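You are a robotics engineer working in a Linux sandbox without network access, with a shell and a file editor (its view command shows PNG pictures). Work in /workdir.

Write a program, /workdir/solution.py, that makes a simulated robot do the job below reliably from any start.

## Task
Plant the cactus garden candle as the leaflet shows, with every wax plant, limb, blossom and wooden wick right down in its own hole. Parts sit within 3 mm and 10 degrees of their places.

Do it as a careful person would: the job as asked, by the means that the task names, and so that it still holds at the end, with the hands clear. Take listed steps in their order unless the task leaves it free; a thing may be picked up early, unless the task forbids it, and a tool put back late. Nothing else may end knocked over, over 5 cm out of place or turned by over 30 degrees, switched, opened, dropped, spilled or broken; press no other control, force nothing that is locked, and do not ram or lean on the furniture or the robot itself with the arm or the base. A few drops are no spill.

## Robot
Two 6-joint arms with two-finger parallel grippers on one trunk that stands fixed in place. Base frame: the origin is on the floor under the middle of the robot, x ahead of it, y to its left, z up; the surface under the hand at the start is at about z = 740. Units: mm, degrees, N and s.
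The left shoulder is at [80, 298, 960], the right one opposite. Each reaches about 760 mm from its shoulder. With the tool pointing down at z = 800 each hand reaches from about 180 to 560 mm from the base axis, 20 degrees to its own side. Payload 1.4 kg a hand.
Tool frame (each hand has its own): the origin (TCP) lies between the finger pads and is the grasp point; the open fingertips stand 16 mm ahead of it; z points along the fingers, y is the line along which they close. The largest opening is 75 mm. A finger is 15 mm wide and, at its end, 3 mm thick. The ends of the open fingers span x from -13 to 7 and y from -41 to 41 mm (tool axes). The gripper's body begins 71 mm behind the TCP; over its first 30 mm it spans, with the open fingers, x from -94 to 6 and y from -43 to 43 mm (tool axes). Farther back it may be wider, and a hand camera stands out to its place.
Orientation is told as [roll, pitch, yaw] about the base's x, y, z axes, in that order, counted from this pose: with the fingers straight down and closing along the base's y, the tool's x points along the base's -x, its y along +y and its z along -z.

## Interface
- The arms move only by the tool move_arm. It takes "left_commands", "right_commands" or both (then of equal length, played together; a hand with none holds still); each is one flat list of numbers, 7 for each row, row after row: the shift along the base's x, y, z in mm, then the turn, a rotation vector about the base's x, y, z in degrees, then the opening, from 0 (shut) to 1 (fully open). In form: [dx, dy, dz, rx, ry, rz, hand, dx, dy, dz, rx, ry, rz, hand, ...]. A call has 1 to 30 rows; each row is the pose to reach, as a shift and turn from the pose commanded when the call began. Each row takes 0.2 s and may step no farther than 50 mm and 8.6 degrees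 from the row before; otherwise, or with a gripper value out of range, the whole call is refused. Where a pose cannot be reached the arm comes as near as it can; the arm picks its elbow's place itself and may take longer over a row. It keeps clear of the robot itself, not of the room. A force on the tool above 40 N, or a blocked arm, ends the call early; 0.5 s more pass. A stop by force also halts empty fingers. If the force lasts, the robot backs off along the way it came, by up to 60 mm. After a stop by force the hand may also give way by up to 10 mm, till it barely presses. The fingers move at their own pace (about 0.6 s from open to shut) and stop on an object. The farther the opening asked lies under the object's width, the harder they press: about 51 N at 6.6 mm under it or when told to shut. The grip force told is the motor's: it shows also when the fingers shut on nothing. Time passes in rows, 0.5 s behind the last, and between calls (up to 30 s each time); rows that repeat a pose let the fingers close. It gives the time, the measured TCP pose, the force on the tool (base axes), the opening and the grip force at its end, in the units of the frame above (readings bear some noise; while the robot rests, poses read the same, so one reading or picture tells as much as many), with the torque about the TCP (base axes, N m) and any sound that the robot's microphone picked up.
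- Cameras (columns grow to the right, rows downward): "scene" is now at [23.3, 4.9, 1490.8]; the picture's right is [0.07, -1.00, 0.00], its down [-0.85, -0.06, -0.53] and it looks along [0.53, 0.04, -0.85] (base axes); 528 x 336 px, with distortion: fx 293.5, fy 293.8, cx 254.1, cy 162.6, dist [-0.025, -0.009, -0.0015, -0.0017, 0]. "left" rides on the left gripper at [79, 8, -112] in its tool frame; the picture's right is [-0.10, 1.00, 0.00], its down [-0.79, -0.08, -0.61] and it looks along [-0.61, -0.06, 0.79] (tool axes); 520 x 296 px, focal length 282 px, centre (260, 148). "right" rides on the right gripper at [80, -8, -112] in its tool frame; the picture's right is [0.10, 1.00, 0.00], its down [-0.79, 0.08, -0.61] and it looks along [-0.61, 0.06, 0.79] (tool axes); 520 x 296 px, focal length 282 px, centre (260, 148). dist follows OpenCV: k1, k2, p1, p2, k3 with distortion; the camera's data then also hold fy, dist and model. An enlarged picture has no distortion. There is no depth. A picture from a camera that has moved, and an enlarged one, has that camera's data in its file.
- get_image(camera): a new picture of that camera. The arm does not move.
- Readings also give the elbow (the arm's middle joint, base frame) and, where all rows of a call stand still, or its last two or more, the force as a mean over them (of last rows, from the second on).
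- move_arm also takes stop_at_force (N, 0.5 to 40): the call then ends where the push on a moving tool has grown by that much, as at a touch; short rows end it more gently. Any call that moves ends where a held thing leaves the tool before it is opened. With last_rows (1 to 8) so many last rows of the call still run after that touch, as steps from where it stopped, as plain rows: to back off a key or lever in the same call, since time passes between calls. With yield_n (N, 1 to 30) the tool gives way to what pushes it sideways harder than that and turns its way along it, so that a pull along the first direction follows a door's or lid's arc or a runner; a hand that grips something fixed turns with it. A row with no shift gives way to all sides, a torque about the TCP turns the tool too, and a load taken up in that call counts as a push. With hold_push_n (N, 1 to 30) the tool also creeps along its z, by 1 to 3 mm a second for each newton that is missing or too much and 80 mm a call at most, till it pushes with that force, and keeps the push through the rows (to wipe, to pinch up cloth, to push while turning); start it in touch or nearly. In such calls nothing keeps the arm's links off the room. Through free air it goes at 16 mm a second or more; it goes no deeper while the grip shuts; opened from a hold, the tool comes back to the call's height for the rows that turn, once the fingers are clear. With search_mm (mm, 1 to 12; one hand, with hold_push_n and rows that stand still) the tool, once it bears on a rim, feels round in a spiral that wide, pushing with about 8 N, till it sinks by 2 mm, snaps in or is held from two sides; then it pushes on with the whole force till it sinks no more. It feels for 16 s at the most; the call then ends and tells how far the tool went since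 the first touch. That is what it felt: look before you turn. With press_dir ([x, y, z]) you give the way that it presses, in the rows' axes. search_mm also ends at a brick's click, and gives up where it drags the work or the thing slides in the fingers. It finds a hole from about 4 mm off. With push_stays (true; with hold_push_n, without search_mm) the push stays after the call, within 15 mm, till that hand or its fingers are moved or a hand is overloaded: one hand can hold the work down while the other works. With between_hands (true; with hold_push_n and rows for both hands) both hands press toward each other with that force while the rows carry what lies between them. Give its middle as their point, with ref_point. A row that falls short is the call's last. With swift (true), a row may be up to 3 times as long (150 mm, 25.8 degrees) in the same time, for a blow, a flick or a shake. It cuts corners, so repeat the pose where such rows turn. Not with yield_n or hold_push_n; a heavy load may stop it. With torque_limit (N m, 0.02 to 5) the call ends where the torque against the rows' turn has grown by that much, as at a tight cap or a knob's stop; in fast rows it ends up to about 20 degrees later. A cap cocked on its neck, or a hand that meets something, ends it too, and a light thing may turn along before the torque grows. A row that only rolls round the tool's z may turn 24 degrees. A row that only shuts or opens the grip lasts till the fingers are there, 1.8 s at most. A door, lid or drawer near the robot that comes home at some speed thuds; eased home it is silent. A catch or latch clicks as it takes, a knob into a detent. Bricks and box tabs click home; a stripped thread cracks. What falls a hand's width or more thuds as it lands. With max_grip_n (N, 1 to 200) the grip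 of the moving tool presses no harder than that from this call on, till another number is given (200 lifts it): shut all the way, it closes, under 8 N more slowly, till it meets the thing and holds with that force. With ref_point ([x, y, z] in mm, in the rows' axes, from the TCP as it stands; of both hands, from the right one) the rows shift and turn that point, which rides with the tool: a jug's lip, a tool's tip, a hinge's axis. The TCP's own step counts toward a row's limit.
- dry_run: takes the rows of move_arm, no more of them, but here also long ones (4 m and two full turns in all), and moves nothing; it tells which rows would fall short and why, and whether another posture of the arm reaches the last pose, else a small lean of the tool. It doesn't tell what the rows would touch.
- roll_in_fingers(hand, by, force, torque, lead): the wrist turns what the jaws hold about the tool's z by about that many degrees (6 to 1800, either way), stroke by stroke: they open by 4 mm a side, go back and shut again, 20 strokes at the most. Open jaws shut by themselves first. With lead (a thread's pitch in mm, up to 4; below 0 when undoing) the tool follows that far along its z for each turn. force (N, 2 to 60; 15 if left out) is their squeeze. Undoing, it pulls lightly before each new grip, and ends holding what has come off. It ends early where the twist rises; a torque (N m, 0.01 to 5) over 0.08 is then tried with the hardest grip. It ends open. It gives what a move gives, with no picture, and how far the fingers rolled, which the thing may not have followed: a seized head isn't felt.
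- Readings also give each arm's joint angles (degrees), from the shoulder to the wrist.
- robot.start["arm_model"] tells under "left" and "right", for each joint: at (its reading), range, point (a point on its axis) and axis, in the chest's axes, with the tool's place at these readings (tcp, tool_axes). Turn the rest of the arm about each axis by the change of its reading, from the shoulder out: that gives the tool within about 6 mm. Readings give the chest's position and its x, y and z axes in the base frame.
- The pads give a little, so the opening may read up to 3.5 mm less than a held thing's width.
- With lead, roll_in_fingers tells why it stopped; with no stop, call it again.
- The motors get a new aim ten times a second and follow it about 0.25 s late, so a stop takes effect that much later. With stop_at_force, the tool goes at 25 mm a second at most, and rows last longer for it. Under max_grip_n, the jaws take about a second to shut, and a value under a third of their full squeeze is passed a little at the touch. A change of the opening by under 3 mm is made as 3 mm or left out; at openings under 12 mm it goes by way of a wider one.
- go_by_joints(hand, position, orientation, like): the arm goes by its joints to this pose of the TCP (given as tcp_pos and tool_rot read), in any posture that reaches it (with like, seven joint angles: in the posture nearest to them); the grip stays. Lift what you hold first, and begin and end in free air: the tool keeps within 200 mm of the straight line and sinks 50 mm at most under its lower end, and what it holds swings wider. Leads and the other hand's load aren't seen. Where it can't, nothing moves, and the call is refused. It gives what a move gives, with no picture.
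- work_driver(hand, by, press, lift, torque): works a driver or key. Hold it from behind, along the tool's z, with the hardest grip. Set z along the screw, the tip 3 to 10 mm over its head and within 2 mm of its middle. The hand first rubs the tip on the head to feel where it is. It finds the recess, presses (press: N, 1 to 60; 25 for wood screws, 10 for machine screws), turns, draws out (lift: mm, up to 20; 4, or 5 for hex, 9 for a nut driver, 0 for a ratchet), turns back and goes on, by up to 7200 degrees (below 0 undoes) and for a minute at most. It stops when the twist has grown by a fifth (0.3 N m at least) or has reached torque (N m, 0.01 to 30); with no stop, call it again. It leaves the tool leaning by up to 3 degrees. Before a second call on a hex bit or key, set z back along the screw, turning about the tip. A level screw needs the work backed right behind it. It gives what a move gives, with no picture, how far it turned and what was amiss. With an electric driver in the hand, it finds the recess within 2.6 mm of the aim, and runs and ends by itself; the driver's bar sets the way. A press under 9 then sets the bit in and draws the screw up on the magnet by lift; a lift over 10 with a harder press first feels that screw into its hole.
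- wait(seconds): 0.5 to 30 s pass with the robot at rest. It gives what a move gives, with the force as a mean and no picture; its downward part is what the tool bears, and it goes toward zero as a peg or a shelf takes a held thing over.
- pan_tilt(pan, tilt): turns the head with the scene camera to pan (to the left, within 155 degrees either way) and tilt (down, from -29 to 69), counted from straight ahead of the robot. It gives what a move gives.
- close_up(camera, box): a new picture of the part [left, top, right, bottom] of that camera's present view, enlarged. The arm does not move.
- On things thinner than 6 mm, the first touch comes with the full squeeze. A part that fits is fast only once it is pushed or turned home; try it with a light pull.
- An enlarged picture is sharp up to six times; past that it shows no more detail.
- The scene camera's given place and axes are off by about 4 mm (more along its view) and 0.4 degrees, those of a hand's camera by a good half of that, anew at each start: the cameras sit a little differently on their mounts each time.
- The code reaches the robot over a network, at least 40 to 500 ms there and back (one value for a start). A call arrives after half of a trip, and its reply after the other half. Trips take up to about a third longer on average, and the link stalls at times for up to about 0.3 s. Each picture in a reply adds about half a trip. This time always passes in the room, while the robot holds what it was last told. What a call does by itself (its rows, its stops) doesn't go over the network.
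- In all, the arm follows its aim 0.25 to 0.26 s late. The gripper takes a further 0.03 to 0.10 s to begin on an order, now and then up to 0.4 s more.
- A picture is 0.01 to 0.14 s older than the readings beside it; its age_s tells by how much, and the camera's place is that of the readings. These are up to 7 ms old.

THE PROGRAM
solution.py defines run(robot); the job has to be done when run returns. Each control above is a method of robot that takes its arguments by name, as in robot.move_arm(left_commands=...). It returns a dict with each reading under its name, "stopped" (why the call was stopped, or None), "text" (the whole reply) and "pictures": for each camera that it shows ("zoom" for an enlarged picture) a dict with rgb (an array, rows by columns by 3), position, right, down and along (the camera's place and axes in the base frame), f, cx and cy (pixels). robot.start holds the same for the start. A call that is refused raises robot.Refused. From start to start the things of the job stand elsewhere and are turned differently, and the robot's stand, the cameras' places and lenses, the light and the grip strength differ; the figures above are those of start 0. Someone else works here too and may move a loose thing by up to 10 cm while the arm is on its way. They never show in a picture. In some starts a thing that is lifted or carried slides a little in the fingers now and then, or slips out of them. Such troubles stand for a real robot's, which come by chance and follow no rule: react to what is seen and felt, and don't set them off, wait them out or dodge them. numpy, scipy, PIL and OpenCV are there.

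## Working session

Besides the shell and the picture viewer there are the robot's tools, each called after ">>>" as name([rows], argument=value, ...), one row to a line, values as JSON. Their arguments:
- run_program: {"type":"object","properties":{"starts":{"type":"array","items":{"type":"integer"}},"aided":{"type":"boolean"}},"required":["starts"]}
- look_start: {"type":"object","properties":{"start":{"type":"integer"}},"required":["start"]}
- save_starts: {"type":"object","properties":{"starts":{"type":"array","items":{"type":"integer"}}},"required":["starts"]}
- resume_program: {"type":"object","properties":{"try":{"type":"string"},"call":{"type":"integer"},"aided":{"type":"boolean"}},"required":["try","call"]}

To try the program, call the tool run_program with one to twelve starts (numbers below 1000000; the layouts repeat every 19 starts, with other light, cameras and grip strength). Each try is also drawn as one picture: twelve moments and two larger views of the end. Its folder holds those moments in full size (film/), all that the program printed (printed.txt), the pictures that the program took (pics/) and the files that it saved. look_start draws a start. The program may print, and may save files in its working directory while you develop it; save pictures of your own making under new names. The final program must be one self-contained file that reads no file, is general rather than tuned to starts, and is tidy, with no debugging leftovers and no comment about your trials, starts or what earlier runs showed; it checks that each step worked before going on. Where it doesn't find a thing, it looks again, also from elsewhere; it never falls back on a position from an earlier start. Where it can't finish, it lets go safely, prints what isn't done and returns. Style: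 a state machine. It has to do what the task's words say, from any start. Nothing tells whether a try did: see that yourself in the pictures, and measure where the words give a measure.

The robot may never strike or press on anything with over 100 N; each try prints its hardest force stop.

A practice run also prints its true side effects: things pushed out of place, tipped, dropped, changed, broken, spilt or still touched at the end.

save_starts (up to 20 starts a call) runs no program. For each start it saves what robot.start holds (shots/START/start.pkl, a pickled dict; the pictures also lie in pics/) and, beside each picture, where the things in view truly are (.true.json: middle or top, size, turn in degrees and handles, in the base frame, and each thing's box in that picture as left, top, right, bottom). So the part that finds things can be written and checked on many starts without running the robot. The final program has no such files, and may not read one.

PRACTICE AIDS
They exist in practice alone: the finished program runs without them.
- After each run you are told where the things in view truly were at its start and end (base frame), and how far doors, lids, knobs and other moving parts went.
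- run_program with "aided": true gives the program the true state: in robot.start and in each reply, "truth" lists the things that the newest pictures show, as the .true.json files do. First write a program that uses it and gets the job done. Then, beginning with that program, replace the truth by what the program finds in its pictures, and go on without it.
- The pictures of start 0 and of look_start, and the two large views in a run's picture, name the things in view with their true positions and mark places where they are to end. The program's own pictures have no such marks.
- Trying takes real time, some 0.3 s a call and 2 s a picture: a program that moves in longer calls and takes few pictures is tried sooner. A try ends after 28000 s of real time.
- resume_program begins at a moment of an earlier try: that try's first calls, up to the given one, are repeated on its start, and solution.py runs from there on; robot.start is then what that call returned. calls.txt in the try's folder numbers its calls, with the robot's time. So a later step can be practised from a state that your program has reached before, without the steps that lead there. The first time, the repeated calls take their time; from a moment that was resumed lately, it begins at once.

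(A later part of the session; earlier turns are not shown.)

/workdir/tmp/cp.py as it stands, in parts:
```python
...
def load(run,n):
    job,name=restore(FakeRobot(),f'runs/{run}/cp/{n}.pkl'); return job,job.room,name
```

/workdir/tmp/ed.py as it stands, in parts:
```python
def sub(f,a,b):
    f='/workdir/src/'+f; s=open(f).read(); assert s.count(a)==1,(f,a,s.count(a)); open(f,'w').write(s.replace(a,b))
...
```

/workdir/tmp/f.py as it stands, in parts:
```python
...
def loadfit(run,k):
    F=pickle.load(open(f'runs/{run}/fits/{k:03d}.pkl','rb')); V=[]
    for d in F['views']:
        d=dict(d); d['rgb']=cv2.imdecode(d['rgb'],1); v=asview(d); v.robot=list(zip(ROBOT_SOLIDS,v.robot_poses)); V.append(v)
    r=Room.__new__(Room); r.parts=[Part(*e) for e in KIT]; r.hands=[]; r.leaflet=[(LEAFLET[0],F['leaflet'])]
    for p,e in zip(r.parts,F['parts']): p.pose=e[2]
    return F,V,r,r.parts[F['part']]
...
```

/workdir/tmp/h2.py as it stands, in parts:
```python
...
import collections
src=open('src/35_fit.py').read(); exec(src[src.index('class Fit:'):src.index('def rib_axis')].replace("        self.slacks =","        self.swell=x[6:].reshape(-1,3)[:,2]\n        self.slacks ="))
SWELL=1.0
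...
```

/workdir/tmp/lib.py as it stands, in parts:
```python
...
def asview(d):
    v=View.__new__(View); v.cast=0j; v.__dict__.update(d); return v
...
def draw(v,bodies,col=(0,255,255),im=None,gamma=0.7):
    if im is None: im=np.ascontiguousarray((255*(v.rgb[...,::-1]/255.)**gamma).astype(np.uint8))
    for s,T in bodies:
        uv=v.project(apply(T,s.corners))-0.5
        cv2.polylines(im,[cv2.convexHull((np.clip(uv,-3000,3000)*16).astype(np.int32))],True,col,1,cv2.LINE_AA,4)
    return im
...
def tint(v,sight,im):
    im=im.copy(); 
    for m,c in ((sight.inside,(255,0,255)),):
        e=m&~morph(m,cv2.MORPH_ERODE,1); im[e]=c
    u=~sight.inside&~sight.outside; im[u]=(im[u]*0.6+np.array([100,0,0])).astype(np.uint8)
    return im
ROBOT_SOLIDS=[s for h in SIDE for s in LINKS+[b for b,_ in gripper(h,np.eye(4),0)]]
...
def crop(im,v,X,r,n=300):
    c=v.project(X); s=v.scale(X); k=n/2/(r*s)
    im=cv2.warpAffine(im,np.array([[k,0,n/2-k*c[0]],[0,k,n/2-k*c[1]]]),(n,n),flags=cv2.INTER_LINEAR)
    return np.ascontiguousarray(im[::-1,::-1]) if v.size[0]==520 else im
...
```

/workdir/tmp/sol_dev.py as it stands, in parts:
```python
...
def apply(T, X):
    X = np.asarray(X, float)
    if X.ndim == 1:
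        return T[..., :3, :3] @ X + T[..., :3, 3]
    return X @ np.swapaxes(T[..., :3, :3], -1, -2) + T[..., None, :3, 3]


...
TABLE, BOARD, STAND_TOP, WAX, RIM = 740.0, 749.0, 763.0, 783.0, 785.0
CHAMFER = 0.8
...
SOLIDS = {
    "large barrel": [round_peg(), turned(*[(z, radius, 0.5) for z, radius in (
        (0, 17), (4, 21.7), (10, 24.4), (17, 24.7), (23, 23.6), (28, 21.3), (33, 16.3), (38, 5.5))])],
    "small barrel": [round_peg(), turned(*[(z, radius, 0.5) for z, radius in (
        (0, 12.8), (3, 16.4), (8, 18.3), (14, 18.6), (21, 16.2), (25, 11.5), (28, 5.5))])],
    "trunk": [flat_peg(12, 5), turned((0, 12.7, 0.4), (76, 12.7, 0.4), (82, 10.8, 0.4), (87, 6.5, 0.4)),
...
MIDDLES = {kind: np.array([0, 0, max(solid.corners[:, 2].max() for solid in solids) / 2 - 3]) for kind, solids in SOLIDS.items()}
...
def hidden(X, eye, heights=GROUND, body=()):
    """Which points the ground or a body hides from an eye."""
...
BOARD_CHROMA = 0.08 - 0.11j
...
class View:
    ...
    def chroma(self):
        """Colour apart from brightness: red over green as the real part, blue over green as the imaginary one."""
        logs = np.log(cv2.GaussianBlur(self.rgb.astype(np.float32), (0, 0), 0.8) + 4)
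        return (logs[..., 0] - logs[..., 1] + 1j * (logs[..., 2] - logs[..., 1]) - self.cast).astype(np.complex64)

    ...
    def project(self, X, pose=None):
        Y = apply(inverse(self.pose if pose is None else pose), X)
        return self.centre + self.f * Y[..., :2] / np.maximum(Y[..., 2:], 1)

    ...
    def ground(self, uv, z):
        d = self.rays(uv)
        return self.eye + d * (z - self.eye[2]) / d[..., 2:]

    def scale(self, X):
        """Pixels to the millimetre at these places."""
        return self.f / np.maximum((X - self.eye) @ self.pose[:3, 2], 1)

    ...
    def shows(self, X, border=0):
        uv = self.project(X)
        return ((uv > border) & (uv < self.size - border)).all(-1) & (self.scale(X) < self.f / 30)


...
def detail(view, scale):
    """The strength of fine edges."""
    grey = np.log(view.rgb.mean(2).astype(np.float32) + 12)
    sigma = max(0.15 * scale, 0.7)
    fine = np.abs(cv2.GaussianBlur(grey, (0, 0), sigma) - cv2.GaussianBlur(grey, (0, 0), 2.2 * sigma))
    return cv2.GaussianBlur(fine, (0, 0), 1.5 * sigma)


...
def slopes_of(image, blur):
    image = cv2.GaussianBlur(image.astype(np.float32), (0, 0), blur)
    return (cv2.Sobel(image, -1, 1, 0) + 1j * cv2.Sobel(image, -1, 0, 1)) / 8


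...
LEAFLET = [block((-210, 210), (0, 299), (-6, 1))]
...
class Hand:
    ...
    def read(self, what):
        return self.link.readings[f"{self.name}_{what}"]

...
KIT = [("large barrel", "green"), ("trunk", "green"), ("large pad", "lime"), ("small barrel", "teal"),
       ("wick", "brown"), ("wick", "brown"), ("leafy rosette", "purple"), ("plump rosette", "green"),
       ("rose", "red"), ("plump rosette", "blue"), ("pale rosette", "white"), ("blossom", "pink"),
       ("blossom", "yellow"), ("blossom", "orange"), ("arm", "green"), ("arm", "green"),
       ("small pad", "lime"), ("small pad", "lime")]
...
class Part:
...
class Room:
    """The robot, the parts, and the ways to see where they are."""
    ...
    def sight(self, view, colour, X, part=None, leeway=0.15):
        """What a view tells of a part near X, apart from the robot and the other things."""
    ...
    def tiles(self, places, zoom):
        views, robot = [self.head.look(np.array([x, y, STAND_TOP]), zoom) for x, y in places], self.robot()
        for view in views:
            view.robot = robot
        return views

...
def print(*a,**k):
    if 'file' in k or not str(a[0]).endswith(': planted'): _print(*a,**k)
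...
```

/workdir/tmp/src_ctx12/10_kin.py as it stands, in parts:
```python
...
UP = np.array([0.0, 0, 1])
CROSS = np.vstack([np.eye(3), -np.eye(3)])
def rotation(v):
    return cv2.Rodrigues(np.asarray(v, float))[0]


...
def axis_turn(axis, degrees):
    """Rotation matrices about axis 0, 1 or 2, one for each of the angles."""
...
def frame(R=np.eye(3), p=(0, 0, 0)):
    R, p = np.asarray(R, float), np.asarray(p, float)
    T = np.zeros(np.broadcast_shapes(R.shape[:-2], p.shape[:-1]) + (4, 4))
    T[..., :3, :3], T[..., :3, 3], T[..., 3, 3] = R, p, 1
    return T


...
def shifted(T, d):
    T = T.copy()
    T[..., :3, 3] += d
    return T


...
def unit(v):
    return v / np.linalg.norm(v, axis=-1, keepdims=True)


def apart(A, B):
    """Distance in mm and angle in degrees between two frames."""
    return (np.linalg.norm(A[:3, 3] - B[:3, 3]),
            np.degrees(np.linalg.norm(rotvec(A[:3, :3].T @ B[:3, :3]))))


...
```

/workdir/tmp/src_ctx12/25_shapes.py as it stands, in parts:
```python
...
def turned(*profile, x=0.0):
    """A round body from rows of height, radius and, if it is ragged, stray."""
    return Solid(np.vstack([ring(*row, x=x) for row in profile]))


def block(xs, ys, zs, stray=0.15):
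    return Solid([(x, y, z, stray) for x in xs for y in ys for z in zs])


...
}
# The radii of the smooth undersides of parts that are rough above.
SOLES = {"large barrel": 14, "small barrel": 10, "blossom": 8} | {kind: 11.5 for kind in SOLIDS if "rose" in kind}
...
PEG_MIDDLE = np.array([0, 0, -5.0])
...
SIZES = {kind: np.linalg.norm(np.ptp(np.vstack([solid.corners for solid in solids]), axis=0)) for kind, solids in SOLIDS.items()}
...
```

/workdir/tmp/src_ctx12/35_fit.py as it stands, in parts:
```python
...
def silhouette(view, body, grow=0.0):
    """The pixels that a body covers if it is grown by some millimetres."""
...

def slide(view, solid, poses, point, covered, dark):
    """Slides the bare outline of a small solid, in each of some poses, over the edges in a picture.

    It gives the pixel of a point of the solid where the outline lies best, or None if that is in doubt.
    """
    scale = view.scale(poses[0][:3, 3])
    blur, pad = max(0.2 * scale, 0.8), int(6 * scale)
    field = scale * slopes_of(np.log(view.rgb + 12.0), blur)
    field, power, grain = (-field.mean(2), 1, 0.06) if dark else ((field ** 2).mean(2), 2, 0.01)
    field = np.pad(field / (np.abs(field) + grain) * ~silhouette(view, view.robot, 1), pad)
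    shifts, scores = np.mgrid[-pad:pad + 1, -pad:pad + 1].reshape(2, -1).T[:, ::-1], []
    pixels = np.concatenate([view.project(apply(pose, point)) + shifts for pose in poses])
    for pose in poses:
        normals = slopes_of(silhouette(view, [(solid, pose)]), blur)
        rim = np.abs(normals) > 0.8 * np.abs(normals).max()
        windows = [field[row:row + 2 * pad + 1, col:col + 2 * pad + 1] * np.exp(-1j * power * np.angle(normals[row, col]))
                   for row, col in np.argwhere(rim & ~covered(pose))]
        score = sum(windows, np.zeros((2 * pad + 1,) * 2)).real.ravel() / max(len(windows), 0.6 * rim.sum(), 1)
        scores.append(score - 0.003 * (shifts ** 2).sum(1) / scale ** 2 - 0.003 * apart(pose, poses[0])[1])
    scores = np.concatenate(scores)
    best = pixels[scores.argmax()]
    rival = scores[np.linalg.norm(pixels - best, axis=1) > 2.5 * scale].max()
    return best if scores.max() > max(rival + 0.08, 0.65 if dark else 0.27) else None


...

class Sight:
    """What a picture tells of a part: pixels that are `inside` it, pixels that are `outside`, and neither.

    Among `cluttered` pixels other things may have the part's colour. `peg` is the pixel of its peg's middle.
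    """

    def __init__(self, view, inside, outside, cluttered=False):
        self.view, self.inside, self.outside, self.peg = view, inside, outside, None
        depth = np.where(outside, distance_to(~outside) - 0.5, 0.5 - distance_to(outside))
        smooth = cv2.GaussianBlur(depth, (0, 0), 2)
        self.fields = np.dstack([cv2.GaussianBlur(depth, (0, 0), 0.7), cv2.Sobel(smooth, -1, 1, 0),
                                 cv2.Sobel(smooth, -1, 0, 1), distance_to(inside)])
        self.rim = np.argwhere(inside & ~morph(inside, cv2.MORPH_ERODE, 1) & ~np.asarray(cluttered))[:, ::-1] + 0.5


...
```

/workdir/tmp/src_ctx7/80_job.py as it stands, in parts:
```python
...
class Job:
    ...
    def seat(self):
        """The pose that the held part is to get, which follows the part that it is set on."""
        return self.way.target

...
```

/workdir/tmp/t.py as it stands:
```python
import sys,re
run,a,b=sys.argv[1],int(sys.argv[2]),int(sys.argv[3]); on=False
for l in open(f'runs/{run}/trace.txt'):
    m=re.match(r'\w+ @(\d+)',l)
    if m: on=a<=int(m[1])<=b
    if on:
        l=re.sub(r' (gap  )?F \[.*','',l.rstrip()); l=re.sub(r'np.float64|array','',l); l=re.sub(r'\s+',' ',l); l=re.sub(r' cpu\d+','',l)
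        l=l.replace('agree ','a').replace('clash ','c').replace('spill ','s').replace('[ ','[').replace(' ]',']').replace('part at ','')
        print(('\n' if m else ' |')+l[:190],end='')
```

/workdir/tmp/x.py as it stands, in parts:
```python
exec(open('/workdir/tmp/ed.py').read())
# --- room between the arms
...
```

>>> resume_program(try="039_start82", call=1029, aided=true)

```text
start 82: the program ran to its end; ended at 1533 s after 32 calls; force stops 0; side effects: none; picture: runs/041_start82/film.png
truly, at the start (base frame, mm): large barrel cactus middle [653.0, 280.0, 777.0], turned -90.0 degrees; tall cactus trunk middle [436.0, 389.0, 765.0], turned -61.0 degrees; small barrel cactus middle [588.0, 411.0, 767.0], turned 107.0 degrees; large cactus pad middle [653.0, -120.0, 785.0], turned 0.0 degrees; cactus arm middle [484.0, -163.0, 769.0], turned -142.0 degrees; cactus arm middle [436.0, -100.0, 769.0], turned -159.0 degrees; small cactus pad middle [558.0, 275.0, 774.0], turned -90.0 degrees; small cactus pad middle [558.0, 350.0, 774.0], turned -90.0 degrees; pink blossom middle [509.0, 457.0, 760.0], turned 21.0 degrees; yellow blossom middle [495.0, -34.0, 760.0], turned -38.0 degrees; orange blossom middle [504.0, -212.0, 760.0], turned -66.0 degrees; purple rosette middle [703.0, -298.0, 763.0], turned 67.0 degrees; green rosette middle [394.0, 199.0, 762.0], turned 27.0 degrees; red rosette middle [486.0, 220.0, 763.0], turned -141.0 degrees; blue rosette middle [484.0, 457.0, 760.0], turned -173.0 degrees; white rosette middle [398.0, -259.0, 762.0], turned -142.0 degrees
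truly, at the end (base frame, mm): large barrel cactus middle [639.0, 178.0, 797.0], turned -101.0 degrees; tall cactus trunk middle [643.0, 85.0, 822.0], turned -90.0 degrees; small barrel cactus middle [581.0, 100.0, 792.0], turned 82.0 degrees; large cactus pad middle [643.0, -14.0, 805.0], turned -92.0 degrees; cactus arm middle [436.0, -100.0, 769.0], turned -159.0 degrees; small cactus pad middle [558.0, 275.0, 774.0], turned -90.0 degrees; small cactus pad middle [558.0, 350.0, 774.0], turned -90.0 degrees; pink blossom middle [509.0, 457.0, 760.0], turned 21.0 degrees; yellow blossom middle [495.0, -34.0, 760.0], turned -38.0 degrees; purple rosette middle [579.0, 192.0, 788.0], turned 50.0 degrees; green rosette middle [579.0, 148.0, 787.0], turned 33.0 degrees; red rosette middle [579.0, 52.0, 788.0], turned -154.0 degrees; blue rosette middle [579.0, 9.0, 787.0], turned 132.0 degrees; white rosette middle [462.0, 33.0, 762.0], turned 123.0 degrees; wooden wick middle [615.0, 32.0, 789.0], turned -91.0 degrees; beige work board middle [553.0, 80.0, 751.0], turned -90.0 degrees
[-149.33  -49.33  760.32] 0.5637471193288056
[-149.33  -49.33  760.32] 0.28376998841145695
[{'name': 'white rosette', 'centre': [462.0, 33.0, 762.0], 'size': [29.0, 29.0, 27.0], 'yaw': 123.0, 'tilt': 180, 'foot_top_z': [749.0, 776.0]}]
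```

```bash
cd /workdir && export OMP_NUM_THREADS=1 && cat > tmp/w1.py <<'E'
exec(open('tmp/lib.py').read())
def loadsearch(run,k):
    F=pickle.load(open(f'runs/{run}/searches.pkl','rb'))[k]; V=[]
    for d in F['views']:
        v=asview(dict(d)); v.robot=list(zip(ROBOT_SOLIDS,v.robot_poses)); V.append(v)
    r=Room.__new__(Room); r.parts=[Part(*e) for e in KIT]; r.hands=[]; r.leaflet=[(LEAFLET[0],F['leaflet'])]; r.sockets=[]
    for p,e in zip(r.parts,F['parts']): p.pose=e[2]
    return F,V,r,r.parts[10]
if __name__=='__main__':
    F,V,r,p=loadsearch('041_start82',1); ims=[]
    print(F['fit'])
    for t in (0,1):
      for v in V:
        im=draw(v,[],gamma=1)
        if t: im=draw(v,[(s,F['fit'][0]) for s in SOLIDS[p.kind]],(0,255,255),tint(v,r.sight(v,'white',F['X'],p),im))
        ims.append(crop(im,v,F['X'],30,240))
    n=len(V); cv2.imwrite('tmp/o.png',np.vstack([np.hstack(ims[:n]),np.hstack(ims[n:])]))
E
python tmp/w1.py
```

```text
(array([[  -0.95,   -0.3 ,   -0.12, -151.17],
       [  -0.3 ,    0.95,    0.01,  -45.7 ],
       [   0.11,    0.05,   -0.99,  766.53],
       [   0.  ,    0.  ,    0.  ,    1.  ]]), np.float64(0.28376998841145695))
```

View /workdir/tmp/o.png

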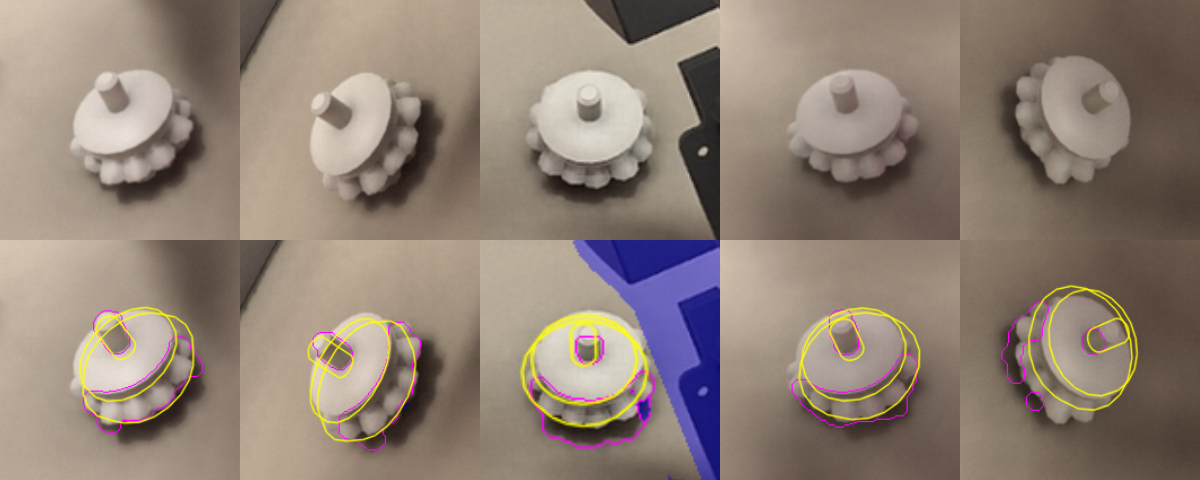

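```bash
cd /workdir && export OMP_NUM_THREADS=1 && python tmp/t.py 039_start76 1275 1300 | cut -c1-330; echo; grep -A12 "^pick @14[23]" runs/039_start76/trace.txt | cut -c1-200; python - <<'E'
import pickle,glob,collections
C=collections.defaultdict(list)
for L in range(19):
    t=pickle.load(open(glob.glob(f'/workdir/runs/00[89]_start{L}/log.pkl')[0],'rb'))[-1]['truth']
    for x in t:
        if 'rosette' in x['name'] or 'blossom' in x['name']: C[x['name']].append(x['tilt'])
for k,v in C.items(): print(k,v)
E
cat tmp/ev.py
```

```text
check_hold @1282 t1584 | refit#107 yellow blossom False FAR a0.00 c0.00 s0.00 moved [-0.1 7.1 3.9] [0.4 -0. 0.2] l(1.5)[-0.3 -0.2] r(1.0)[0.3 -0.6] | refit#108 yellow blossom False FAR a0.00 c0.09 s0.00 moved [13.8 -18.9 -14.] [14.1 14. -14.4] l(0.4)[0.2 -0.1] r(1.0)[-0.7 0.4] s(1.0)[0.5 -1.5] | TROUBLE it is not seen in the fin
recover @1294 t1590
take_stock @1295 t1592 | holes 12.0 shift 0.2 | identify yellow [-169. -157. 761.] [('yellow blossom', ([-169.8, -158.6, 755.9]), ([0.73, 0.24, 0.63]), (0.95))]

pick @1426 t1749 cpu164 orange blossom left cost 2.0 lean 45 w 22 at [ -20. -242.  757.] tilt 0
    l creep [ 1.7 -0.7 -1.2] gap  F [-3.0, 3.7, 0.9]
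   refit#123 orange blossom True agree 0.56 clash 0.00 spill 0.00 moved [-0.1 -0.3  0.2] [ 0.  -0.4  0. ] l(0.4)[-0.   0.2] r(0.8)[ 0.1 -0.2]
    l creep [ 0.3 -0.5  0.5] gap  F [-1.1, 2.6, 0.2]
    closed left 20.1 19.3
    withdraw True 34
check_hold @1439 t1772 cpu165 
   refit#124 orange blossom False agree 0.03 clash 0.00 spill 0.00 moved [ 0.6 -0.2  2.1] [ 0.9  0.2 -0.1] l(0.4)[0.1 0.2]
   refit#125 orange blossom False agree 0.03 clash 0.00 spill 0.00 moved [ 0.4 -0.2  2.3] [1.7 0.5 0.5] l(0.4)[0.  0.1]
   TROUBLE it is not seen in the fingers
recover @1446 t1777 cpu166 
check_hold @1447 t1779 cpu166 
   refit#126 orange blossom False agree 0.03 clash 0.00 spill 0.00 moved [ 0.5 -0.2  2.2] [1.1 0.4 0. ] l(0.4)[0.1 0.2]
pink blossom [0, 0, 0, 0, 0, 180, 180, 0, 0, 0, 0, 0, 0, 0, 0, 0, 0, 180, 0]
yellow blossom [0, 0, 0, 0, 0, 0, 0, 0, 0, 0, 0, 0, 0, 0, 0, 0, 0, 0, 0]
orange blossom [0, 0, 180, 0, 0, 0, 0, 0, 0, 0, 0, 0, 0, 0, 0, 0, 0, 0, 0]
purple rosette [0, 0, 0, 0, 0, 0, 0, 45, 0, 0, 0, 0, 0, 0, 0, 0, 0, 0, 0]
green rosette [0, 0, 45, 0, 0, 0, 0, 0, 44, 0, 0, 0, 0, 0, 0, 0, 0, 0, 0]
red rosette [0, 0, 0, 0, 0, 0, 0, 0, 0, 0, 0, 0, 0, 0, 137, 0, 0, 0, 0]
blue rosette [0, 0, 0, 0, 0, 0, 44, 0, 0, 0, 0, 0, 0, 0, 0, 0, 44, 0, 44]
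white rosette [0, 0, 0, 0, 0, 0, 0, 0, 0, 0, 0, 0, 0, 0, 0, 0, 0, 0, 0]
# recompute near/far fits of saved refits: python3 tmp/ev.py out.pkl run...
exec(open('tmp/f.py').read().split("if __name__")[0])
def states(run):
    S={}; st=None
    for l in open(f'runs/{run}/trace.txt'):
        m=re.match(r'([a-z_]+) @(\d+)',l)
        if m: st=(m[1],int(m[2]))
        m=re.search(r'refit#(\d+)',l)
        if m: S[int(m[1])]=st
    return S
class H:
    def __init__(s,name,part): s.name,s.part,s.wide=name,part,None
_fp=fit_part; GOT=[]
def fit_part(*a,**k):
    GOT.append(_fp(*a,**k)); return GOT[-1]
def redo(run,k,state):
    F,V,r,p=loadfit(run,k); p.pose=F['before']
    for v in V:
        if v.hand: v.hand=H(v.hand,p if state in('insert','line_up','check_hold') and np.linalg.norm(v.eye-p.pose[:3,3])<175 else None)
    del GOT[:]; ok=r.refit(p,V,*F['args'],**F['kw'])
    return dict(run=run,k=k,state=state,kind=p.kind,colour=p.colour,before=F['before'],old=F['after'],oldok=F['ok'],ok=ok,after=p.pose,n=len(V),fits=[dict(f.__dict__) for f in GOT],args=F['args'])
if __name__=='__main__':
    out=[]; pat=__import__('os').environ.get('ONLY','.')
    for run in sys.argv[2:]:
        for k,(st,call) in states(run).items():
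            if re.search(pat,st): out.append(dict(redo(run,k,st),call=call))
        pickle.dump(out,open(sys.argv[1],'wb'))
```

```bash
cd /workdir && export OMP_NUM_THREADS=1 && python tmp/f.py 039_start76 123 124 125 - 124; python tmp/t.py 039_start76 1460 1560 | cut -c1-260
```

```text
recover @1461 t1789
check_hold @1462 t1791 | refit#136 orange blossom False a0.01 c0.00 s0.00 moved [0.6 -0.3 2.6] [0.8 0.4 0.1] l(0.4)[0.1 0.3] | refit#137 orange blossom False a0.01 c0.00 s0.00 moved [0.6 -0.4 2.9] [1.5 0.8 0.3] l(0.4)[0. 0.1] | TROUBLE it is not seen in the fi
recover @1464 t1791
set_down @1465 t1794 | l creep [1.8 -0.7 1.4]
take_stock @1471 t1808 | holes 12.0 shift 0.1 | identify orange [-152. -99. 759.] [('orange blossom', ([-150.4, -96.8, 755.5]), ([0.47, 0.63, 0.62]), (0.62))]
choose @1495 t1834
pick @1495 t1834 orange blossom right cost 3.7 lean 16 w 22 at [-150. -97. 755.] tilt 52 | r creep [-1.4 -1.2 -0.] | refit#138 orange blossom True a0.34 c0.00 s0.00 moved [0. -0.1 0.1] [0.3 0. -0.3] l(0.5)[0.1 0.] r(2.0)[0.8 0.2] s(1.0)[-0.2 -0.1] | r creep [-
check_hold @1507 t1854 | refit#139 orange blossom True a0.28 c0.00 s0.00 moved [-0.6 -0.6 0.4] [0.1 -0.1 0.] l(0.4)[0. 0.1] r(1.0)[-0.1 -0.1]
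plan_on @1510 t1854
line_up @1510 t1854 cost 0.1 lean 67 to [-32. 20. 811.] | r creep [1.1 -0.6 3.1] | refit#140 teal small barrel True a0.85 c0.00 s0.00 moved [-0. 0. -0.] [-0.1 -0.3 0.3] l(2.0)[0.4 -0.3] r(2.0)[1.1 0.5] | refit#141 teal small barrel True a0.88 c0.00 s0.00 moved
insert @1526 t1870 | r creep [0.1 -0.5 -0.9] | press 1.5 0 [-0.5 -2.1 0.6] | press 1.5 0 [0.1 -0. -0.3] | press 0.5 0 [0.4 -0.2 0.1] | refit#143 orange blossom True a0.10 c0.00 s0.00 moved [0.7 -0.1 0.4] [0.2 -0.3 0.] l(0.3)[0.1 0.] r(1.0)[0.1 -0.4]
release @1535 t1881 | refit#144 orange blossom True a0.40 c0.00 s0.00 moved [-0.1 -0. -0.7] [-0.5 0.1 0.6] l(0.3)[-0.1 -0.] r(1.0)[-0.6 0.9]
take_stock @1541 t1886 | holes 12.0 shift 0.1
choose @1549 t1897
inspect @1549 t1897 | refit#145 green large barrel True a0.80 c0.00 s0.00 moved [-0.1 0. -0.] [0.7 -0.7 -0.6] r(2.0)[-0.3 0.7] s(1.0)[-0.2 0.3] | refit#146 green trunk True a0.56 c0.00 s0.00 moved [0.1 0.1 0.6] [1.5 -1.3 0.9] r(0.9)[-0.4 -0.] | refit NO VIEWS 
```

View /workdir/tmp/o.png

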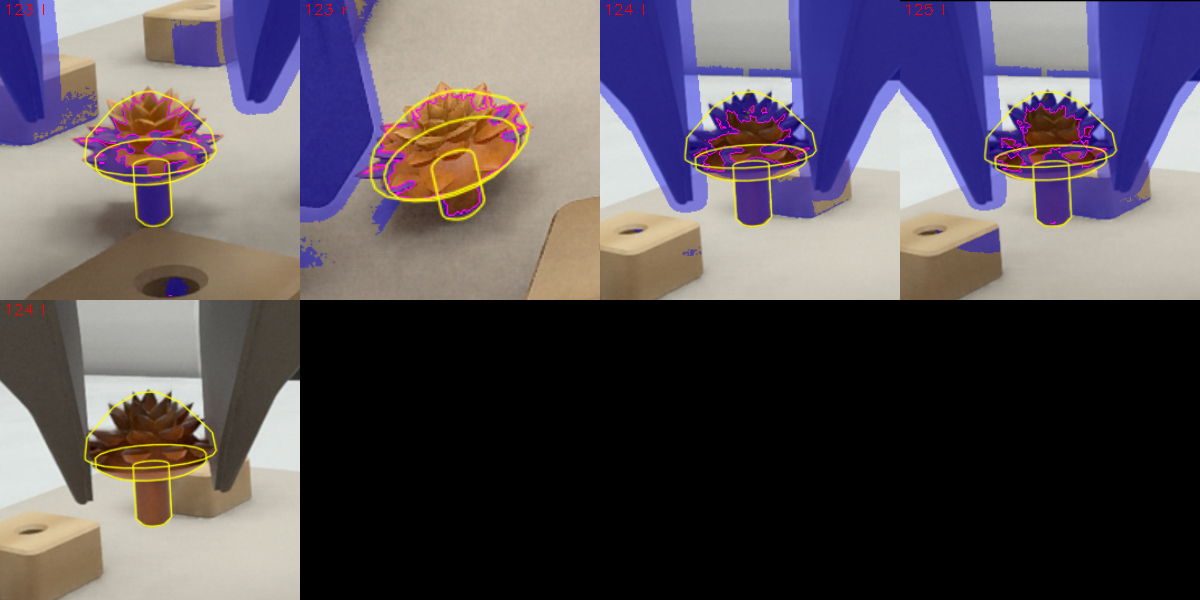

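```bash
cd /workdir && export OMP_NUM_THREADS=1 && sed -n '/^def hidden/,/^$/p' src/28_terrain.py && cat > tmp/w2.py <<'E'
exec(open('tmp/w1.py').read().split("if __name__")[0])
exec(open('tmp/f.py').read().split("if __name__")[0].split('\n',1)[1])
def sole(view, scale, rough, grain=0.002, K=3):
    shrink = min(2 / scale, 1)
    small = cv2.resize(np.dstack([np.log(view.rgb.mean(2) + 12), K * view.chroma.real, K * view.chroma.imag, rough]).astype(np.float32), None, fx=shrink, fy=shrink, interpolation=cv2.INTER_AREA)
    radius = 12.8 * scale * shrink
    field = (slopes_of(small[..., :3], 0.8) ** 2).sum(2) * (scale * shrink) ** 2
    field = field / (np.abs(field) + grain)
    grid = np.arange(-int(radius) - 2, int(radius) + 3)
    best = (-1, None, None)
    for squash, count in ((0.98, 1), (0.9, 6), (0.8, 10), (0.7, 14), (0.6, 16), (0.5, 18)):
        for turn in np.exp(1j * np.pi * np.arange(count) / count):
            z = (grid + 1j * grid[:, None]) / turn
            level = np.hypot(z.real, z.imag / squash) + 1e-9
            normal = (z.real + 1j * z.imag / squash ** 2) / level * turn + 1e-9
            rim = (1 - np.abs(level - radius) / np.abs(normal)).clip(0)
            kernel, core = rim / rim.sum() * np.exp(2j * np.angle(normal)), level < radius - 3
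            score = sum(cv2.filter2D(a.astype(np.float32), -1, b.astype(np.float32)) for a, b in ((field.real, kernel.real), (field.imag, kernel.imag)))
            pen = cv2.filter2D(small[..., 3], -1, (core / core.sum()).astype(np.float32))
            _, top, _, at = cv2.minMaxLoc(score - 0.5 * pen)
            if top > best[0]: best = top, ((np.add(at, 0.5) / shrink - 0.5).tolist(), (2 * radius / shrink, 2 * radius * squash / shrink), np.angle(turn, deg=True)), pen[at[1], at[0]]
    return best
def creases(view,scale):
    fine = detail(view, scale)
    pale = (np.abs(view.chroma - BOARD_CHROMA) < 0.2) & (view.rgb.max(2) > 0.3 * np.percentile(view.rgb, 80))
    return ~pale | (fine > 2.4 * np.percentile(fine, 30) + 0.003)
items=[]
F,V,r,p=loadsearch('041_start82',1); items+=[(v,F['X']) for v in V]
T=[asview(d) for d in pickle.load(open('runs/041_start82/tiles.pkl','rb'))]
items+=[(v,F['X']) for v in T if v.shows(F['X'],20)]
for k in (70,72,73,74,76):
    F,V,r,p=loadfit('039_start82',k); items+=[(v,apply(F['after'],MIDDLES[p.kind])) for v in V]
ims=[]
for v,X in items[:20]:
    t=time.time(); s=v.scale(X); top,E,pen=sole(v,s,creases(v,s)); t=time.time()-t
    im=draw(v,[],gamma=0.8); cv2.ellipse(im,E,(0,255,0),1); im=crop(im,v,X,30,220); cv2.putText(im,'%.2f p%.2f s%.1f t%.2f'%(top,pen,s,t),(3,14),0,0.5,(0,0,255),1); ims.append(im)
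print([round(sole(v,v.scale(v.ground(v.size/2,STAND_TOP)),creases(v,v.scale(v.ground(v.size/2,STAND_TOP))))[0],2) for v in T])
c=5; ims+=[np.zeros_like(ims[0])]*(-len(ims)%c)
cv2.imwrite('tmp/o.png',np.vstack([np.hstack(ims[i:i+c]) for i in range(0,len(ims),c)]))
E
python tmp/w2.py
```

```text
def hidden(X, eye, heights=GROUND, body=()):
    """Which points the ground or a body hides from an eye."""
    ray = np.asarray(eye) - X
    way = X[..., None, :] + unit(ray)[..., None, :] * np.arange(2, 110, 3.0)[:, None]
    found = (way[..., 2] < ground_at(way, heights) - 0.5).any(-1)
    for solid, pose in body:
        planes = solid.planes @ inverse(pose)
        slope = ray @ planes[:, :3].T + 1e-9
        share = -(X @ planes[:, :3].T + planes[:, 3]) / slope
        found |= np.where(slope < 0, share, 0).max(-1).clip(0) < np.where(slope > 0, share, 1).min(-1).clip(None, 1)
    return found

[0.38, 0.47, 0.62, 0.37, 0.45, 0.45, 0.41, 0.3]
```

View /workdir/tmp/o.png

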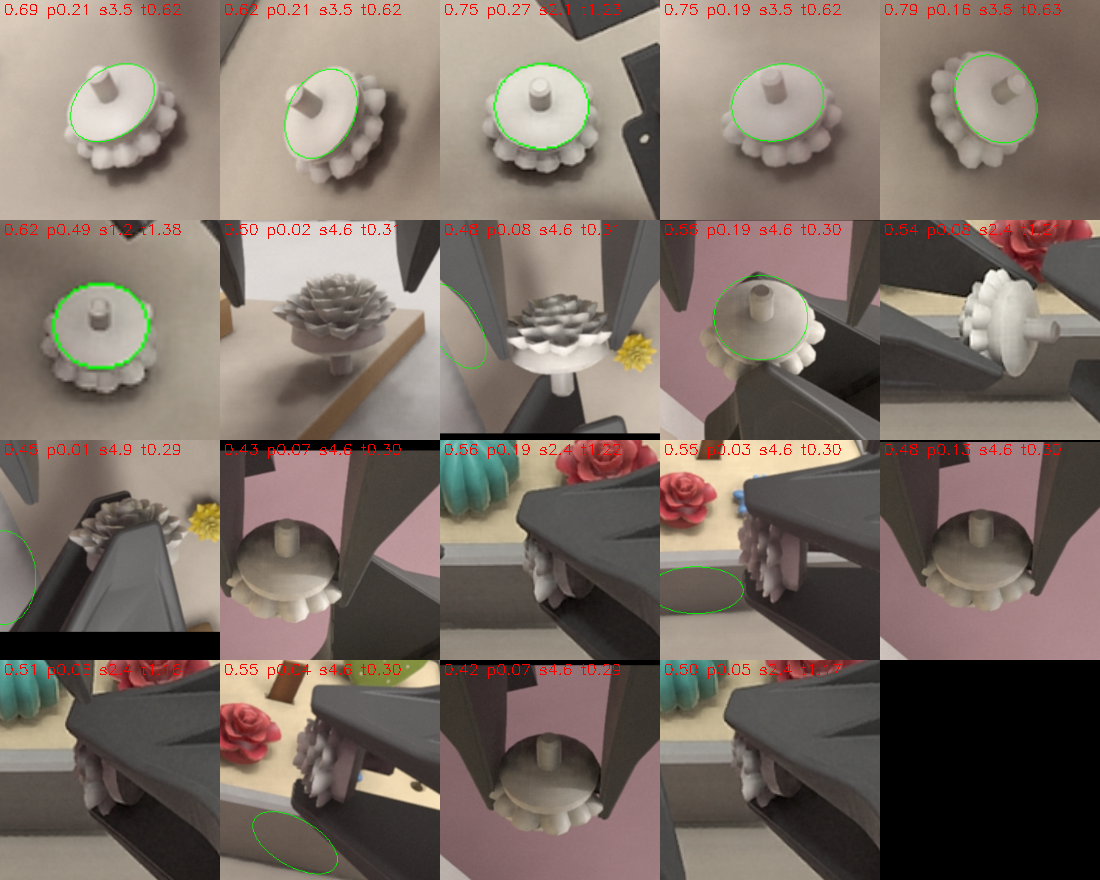

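```bash
cd /workdir && export OMP_NUM_THREADS=1 && python - <<'E'
s=open('tmp/w2.py').read()
s=s.replace("rim = (1 - np.abs(level - radius) / np.abs(normal)).clip(0)","rim = (1 - np.abs(level - radius) / np.abs(normal) / 1.3).clip(0) / np.abs(normal) ** 3")
s=s.replace("return ~pale | (fine","return pale & (fine").replace("min(2 / scale, 1)","min(1.5 / scale, 1)").replace("radius = 12.8","radius = 13")
s=s.replace("score - 0.5 * pen","score - 0.3 * pen").replace("grain=0.002","grain=0.001")
open('tmp/w2.py','w').write(s)
E
python tmp/w2.py
```

```text
[0.68, 0.97, 0.74, 0.74, 0.96, 0.95, 0.81, 0.71]
```

View /workdir/tmp/o.png

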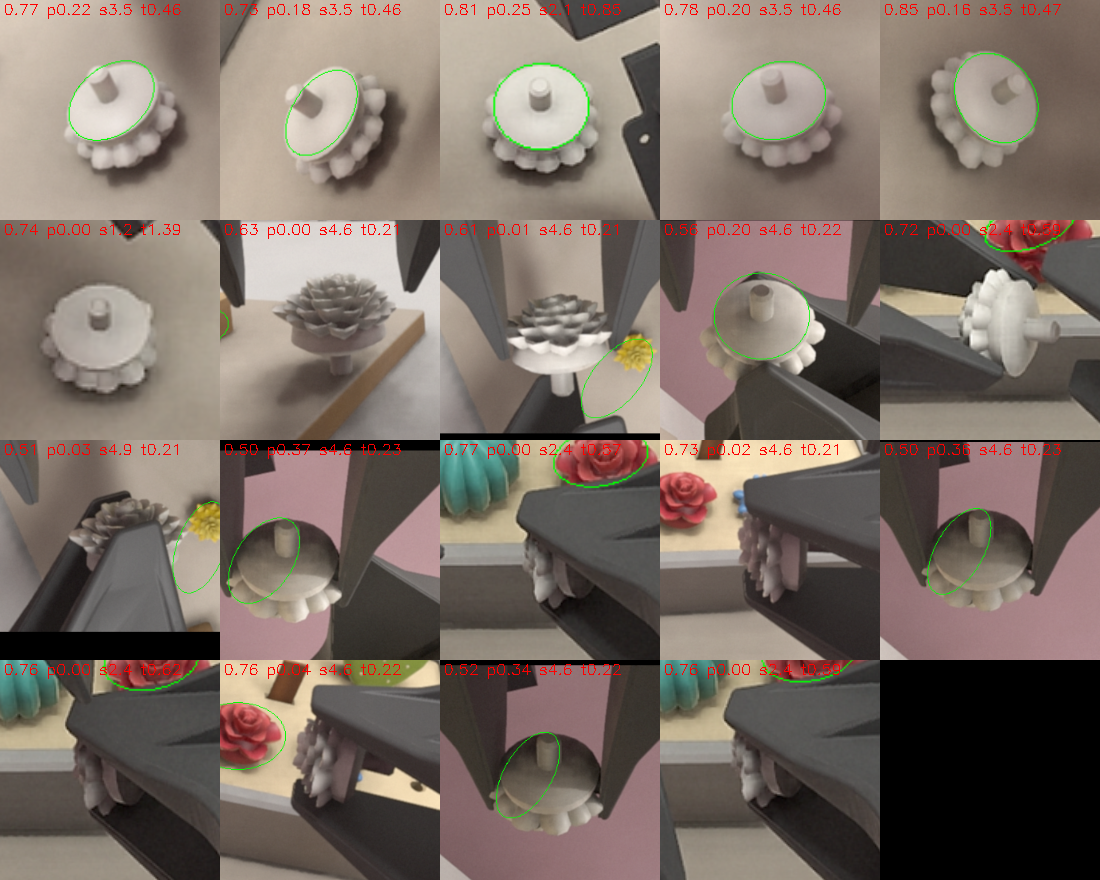

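```bash
cd /workdir && export OMP_NUM_THREADS=1 && cat > tmp/ed1.py <<'E'
exec(open('/workdir/tmp/ed.py').read())
s=open('src/35_fit.py').read()
a=s.index("def slide("); b=s.index("class Sight:")
new='''def slide(view, solid, poses, covered, least, dark=False, reach=6):
    """Slides the bare outline of a small solid, in each of some poses, over the edges in a picture.

    It gives the pose, moved across the view, in which the outline lies best, or None if that is in doubt.
    """
    middle = solid.corners.mean(0)
    scale = view.scale(apply(poses[0], middle))
    blur, pad = max(0.2 * scale, 0.8), int(reach * scale)
    field = scale * slopes_of(np.log(view.rgb + 12.0), blur)
    field, power, grain = (-field.mean(2), 1, 0.06) if dark else ((field ** 2).mean(2), 2, 0.01)
    field = np.pad(field / (np.abs(field) + grain) * ~silhouette(view, view.robot, 1), pad)
    shifts, scores = np.mgrid[-pad:pad + 1, -pad:pad + 1].reshape(2, -1).T[:, ::-1], []
    pixels = np.concatenate([view.project(apply(pose, middle)) + shifts for pose in poses])
    for pose in poses:
        normals = slopes_of(silhouette(view, [(solid, pose)]), blur)
        rim = np.abs(normals) > 0.8 * np.abs(normals).max()
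        bare = np.argwhere(rim & ~covered(pose))
        windows = (field[row:row + 2 * pad + 1, col:col + 2 * pad + 1] * np.exp(-1j * power * np.angle(normals[row, col]))
                   for row, col in bare)
        score = sum(windows, np.zeros((2 * pad + 1,) * 2)).real.ravel() / max(len(bare), 0.6 * rim.sum(), 1)
        scores.append(score - 0.108 * (shifts ** 2).sum(1) / pad ** 2 - 0.003 * min(apart(pose, poses[0])[1], 24))
    scores = np.concatenate(scores)
    rival = scores[np.linalg.norm(pixels - pixels[scores.argmax()], axis=1) > 2.5 * scale].max()
    k, best = divmod(scores.argmax(), len(shifts))
    return shifted(poses[k], view.pose[:3, :2] @ shifts[best] / scale) if scores.max() > max(rival + 0.08, least) else None


def find_hole(view, size, seat, body):
    """The shift in the picture, in mm, from where a hole beside a body was expected to where it is, or None."""
    sine = unit(view.eye - seat[:3, 3])[2]
    a, b = np.array(size) / 2 + np.interp(sine, (0.35, 0.6), (CHAMFER, 0.2))
    mouth = turned((-0.3, a), (-0.1, a)) if a == b else block((-b, b), (-a, a), (-0.3, -0.1))
    found = slide(view, mouth, [seat], lambda _: silhouette(view, body), 0.65, dark=True) if sine > 0.15 else None
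    return None if found is None else (found - seat)[:3, 3] @ view.pose[:3, :2]


def swung(pose, about, turns):
    """A pose turned about a point by each of some rotation vectors in degrees."""
    return [frame(R, about - R @ about) @ pose for R in rotation(np.radians(turns))]


def find_peg(view, kind, pose):
    """The pixel of the middle of a part's peg, which may have swung about the part's middle, or None."""
    (peg, *rest), middle = SOLIDS[kind], apply(pose, MIDDLES[kind])
    way = unit(view.eye - middle)
    if not rest or abs(way @ pose[:3, 2]) > 0.45 or hidden(apply(pose, [PEG_MIDDLE]), view.eye)[0]:
        return None
    poses = swung(pose, middle, np.outer((0, -12, 12, -24, 24) if SIZES[kind] < 70 else (0,), way))
    robot = silhouette(view, view.robot, 0.5)
    found = slide(view, peg, poses, lambda pose: robot | silhouette(view, [(solid, pose) for solid in rest], 0.5), 0.27)
    return None if found is None else view.project(apply(found, PEG_MIDDLE))


def find_sole(view, X, pose):
    """The pose of a rosette near X whose smooth underside faces the eye, or None. Without a pose it lies on its head."""
    if pose is None:
        headings = axis_turn(2, np.arange(0, 360, 20))[:, 0]
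        poses = swung(frame(axis_turn(0, 180), X + MIDDLES["pale rosette"]), X, np.vstack([0 * UP, 22 * headings, 45 * headings]))
    else:
        poses = swung(pose, X, 12 * np.vstack([0 * UP, CROSS[[0, 1, 3, 4]]]) @ pose[:3, :3].T)
    poses = [pose for pose in poses if unit(X - view.eye) @ pose[:3, 2] > 0.35]
    robot, peg = silhouette(view, view.robot, 0.5), SOLIDS["pale rosette"][0]
    return slide(view, SOLE, poses, lambda pose: robot | silhouette(view, [(peg, pose)], 1), 0.4, reach=10) if poses else None


'''
open('src/35_fit.py','w').write(s[:a]+new+s[b:])
sub('25_shapes.py','# The radii of the smooth undersides','SOLE = turned((0, 10.5), (1.5, 13))\n# The radii of the smooth undersides')
E
python tmp/ed1.py; grep -n "CROSS =" src/*.py; grep -n -A4 "^def rotation" src/10_kin.py
cat > tmp/w3.py <<'E'
exec(open('tmp/w1.py').read().split("if __name__")[0])
exec(open('tmp/f.py').read().split("if __name__")[0].split('\n',1)[1])
items=[]
F,V,r,p=loadsearch('041_start82',1); items+=[(v,F['X']+[4,-3,0],None) for v in V]
for k in (70,72,73,74,76):
    F,V,r,p=loadfit('039_start82',k); X=apply(F['before'],MIDDLES[p.kind]); items+=[(v,X,F['before']) for v in V if unit(X-v.eye)@F['before'][:3,2]>0.2]
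    items+=[(v,X,None) for v in V][:2]
ims=[]
for v,X,P in items[:20]:
    t=time.time(); f=find_sole(v,X,P); t=time.time()-t
    im=draw(v,[] if f is None else [(SOLE,f),(SOLIDS['rose'][0],f)],gamma=0.8); im=crop(im,v,X,30,200); cv2.putText(im,'%s t%.2f'%(P is None,t),(3,14),0,0.5,(0,0,255),1); ims.append(im)
c=5; ims+=[np.zeros_like(ims[0])]*(-len(ims)%c)
cv2.imwrite('tmp/o.png',np.vstack([np.hstack(ims[i:i+c]) for i in range(0,len(ims),c)]))
E
python tmp/w3.py
```

```text
src/10_kin.py:3:CROSS = np.vstack([np.eye(3), -np.eye(3)])
6:def rotation(v):
7-    return cv2.Rodrigues(np.asarray(v, float))[0]
8-
9-
10-def rotvec(R):Traceback (most recent call last):
  File "/workdir/tmp/w3.py", line 10, in <module>
    t=time.time(); f=find_sole(v,X,P); t=time.time()-t
                     ~~~~~~~~~^^^^^^^
  File "/workdir/src/35_fit.py", line 142, in find_sole
    poses = swung(frame(axis_turn(0, 180), X + MIDDLES["pale rosette"]), X, np.vstack([0 * UP, 22 * headings, 45 * headings]))
  File "/workdir/src/35_fit.py", line 123, in swung
    return [frame(R, about - R @ about) @ pose for R in rotation(np.radians(turns))]
                                                        ~~~~~~~~^^^^^^^^^^^^^^^^^^^
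  File "/workdir/src/10_kin.py", line 7, in rotation
    return cv2.Rodrigues(np.asarray(v, float))[0]
           ~~~~~~~~~~~~~^^^^^^^^^^^^^^^^^^^^^^
cv2.error: OpenCV(4.12.0) /io/opencv/modules/calib3d/src/calibration_base.cpp:131: error: (-2:Unspecified error) in function 'void cv::Rodrigues(cv::InputArray, cv::OutputArray, cv::OutputArray)'
> Input matrix must be 1x3 or 3x1 for a rotation vector, or 3x3 for a rotation matrix:
>     '((srcSz == Size(3, 1) || srcSz == Size(1, 3)) && srccn == 1) || (srcSz == Size(1, 1) && srccn == 3) || (srcSz == Size(3, 3) && srccn == 1)'
> where
>     'srcSz' is [3 x 37]
```

View /workdir/tmp/o.png

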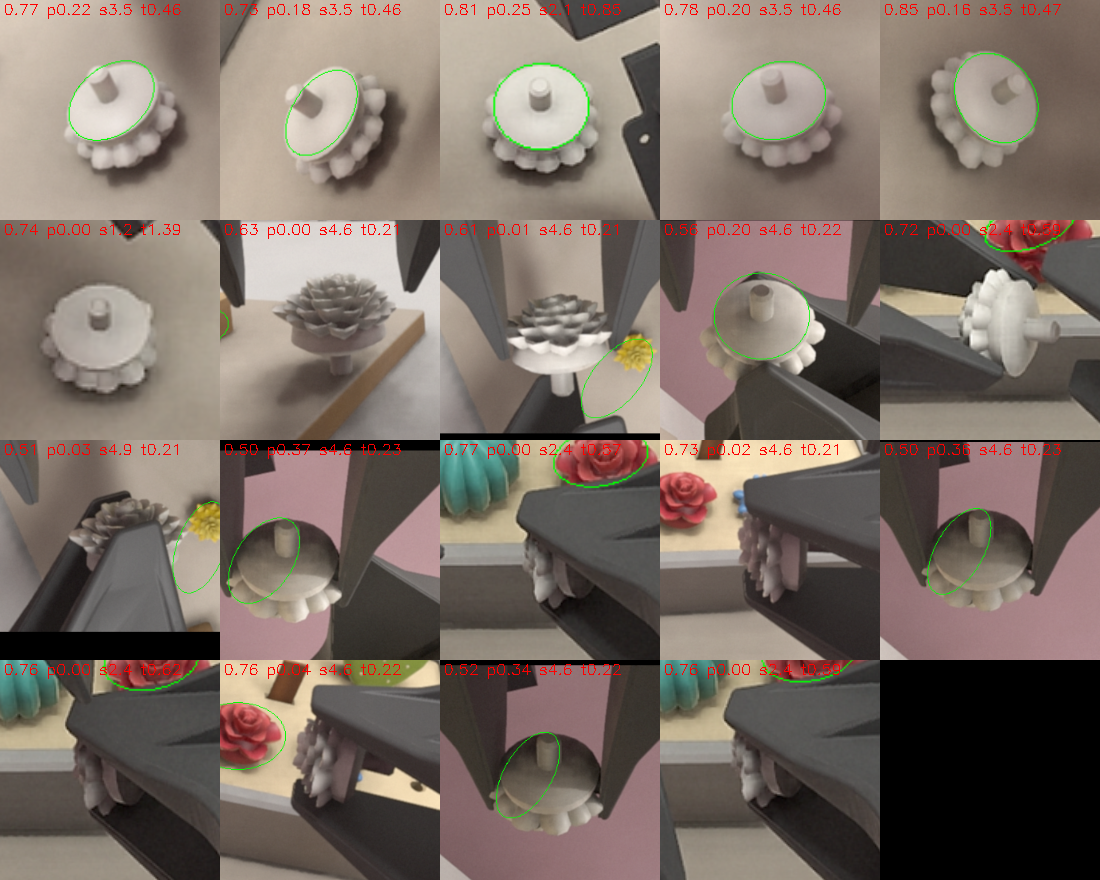

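```bash
cd /workdir && export OMP_NUM_THREADS=1 && python - <<'E'
exec(open('/workdir/tmp/ed.py').read())
sub('35_fit.py','for R in rotation(np.radians(turns))]','for R in map(rotation, np.radians(turns))]')
E
python tmp/w3.py
```

```text
(no output)
```

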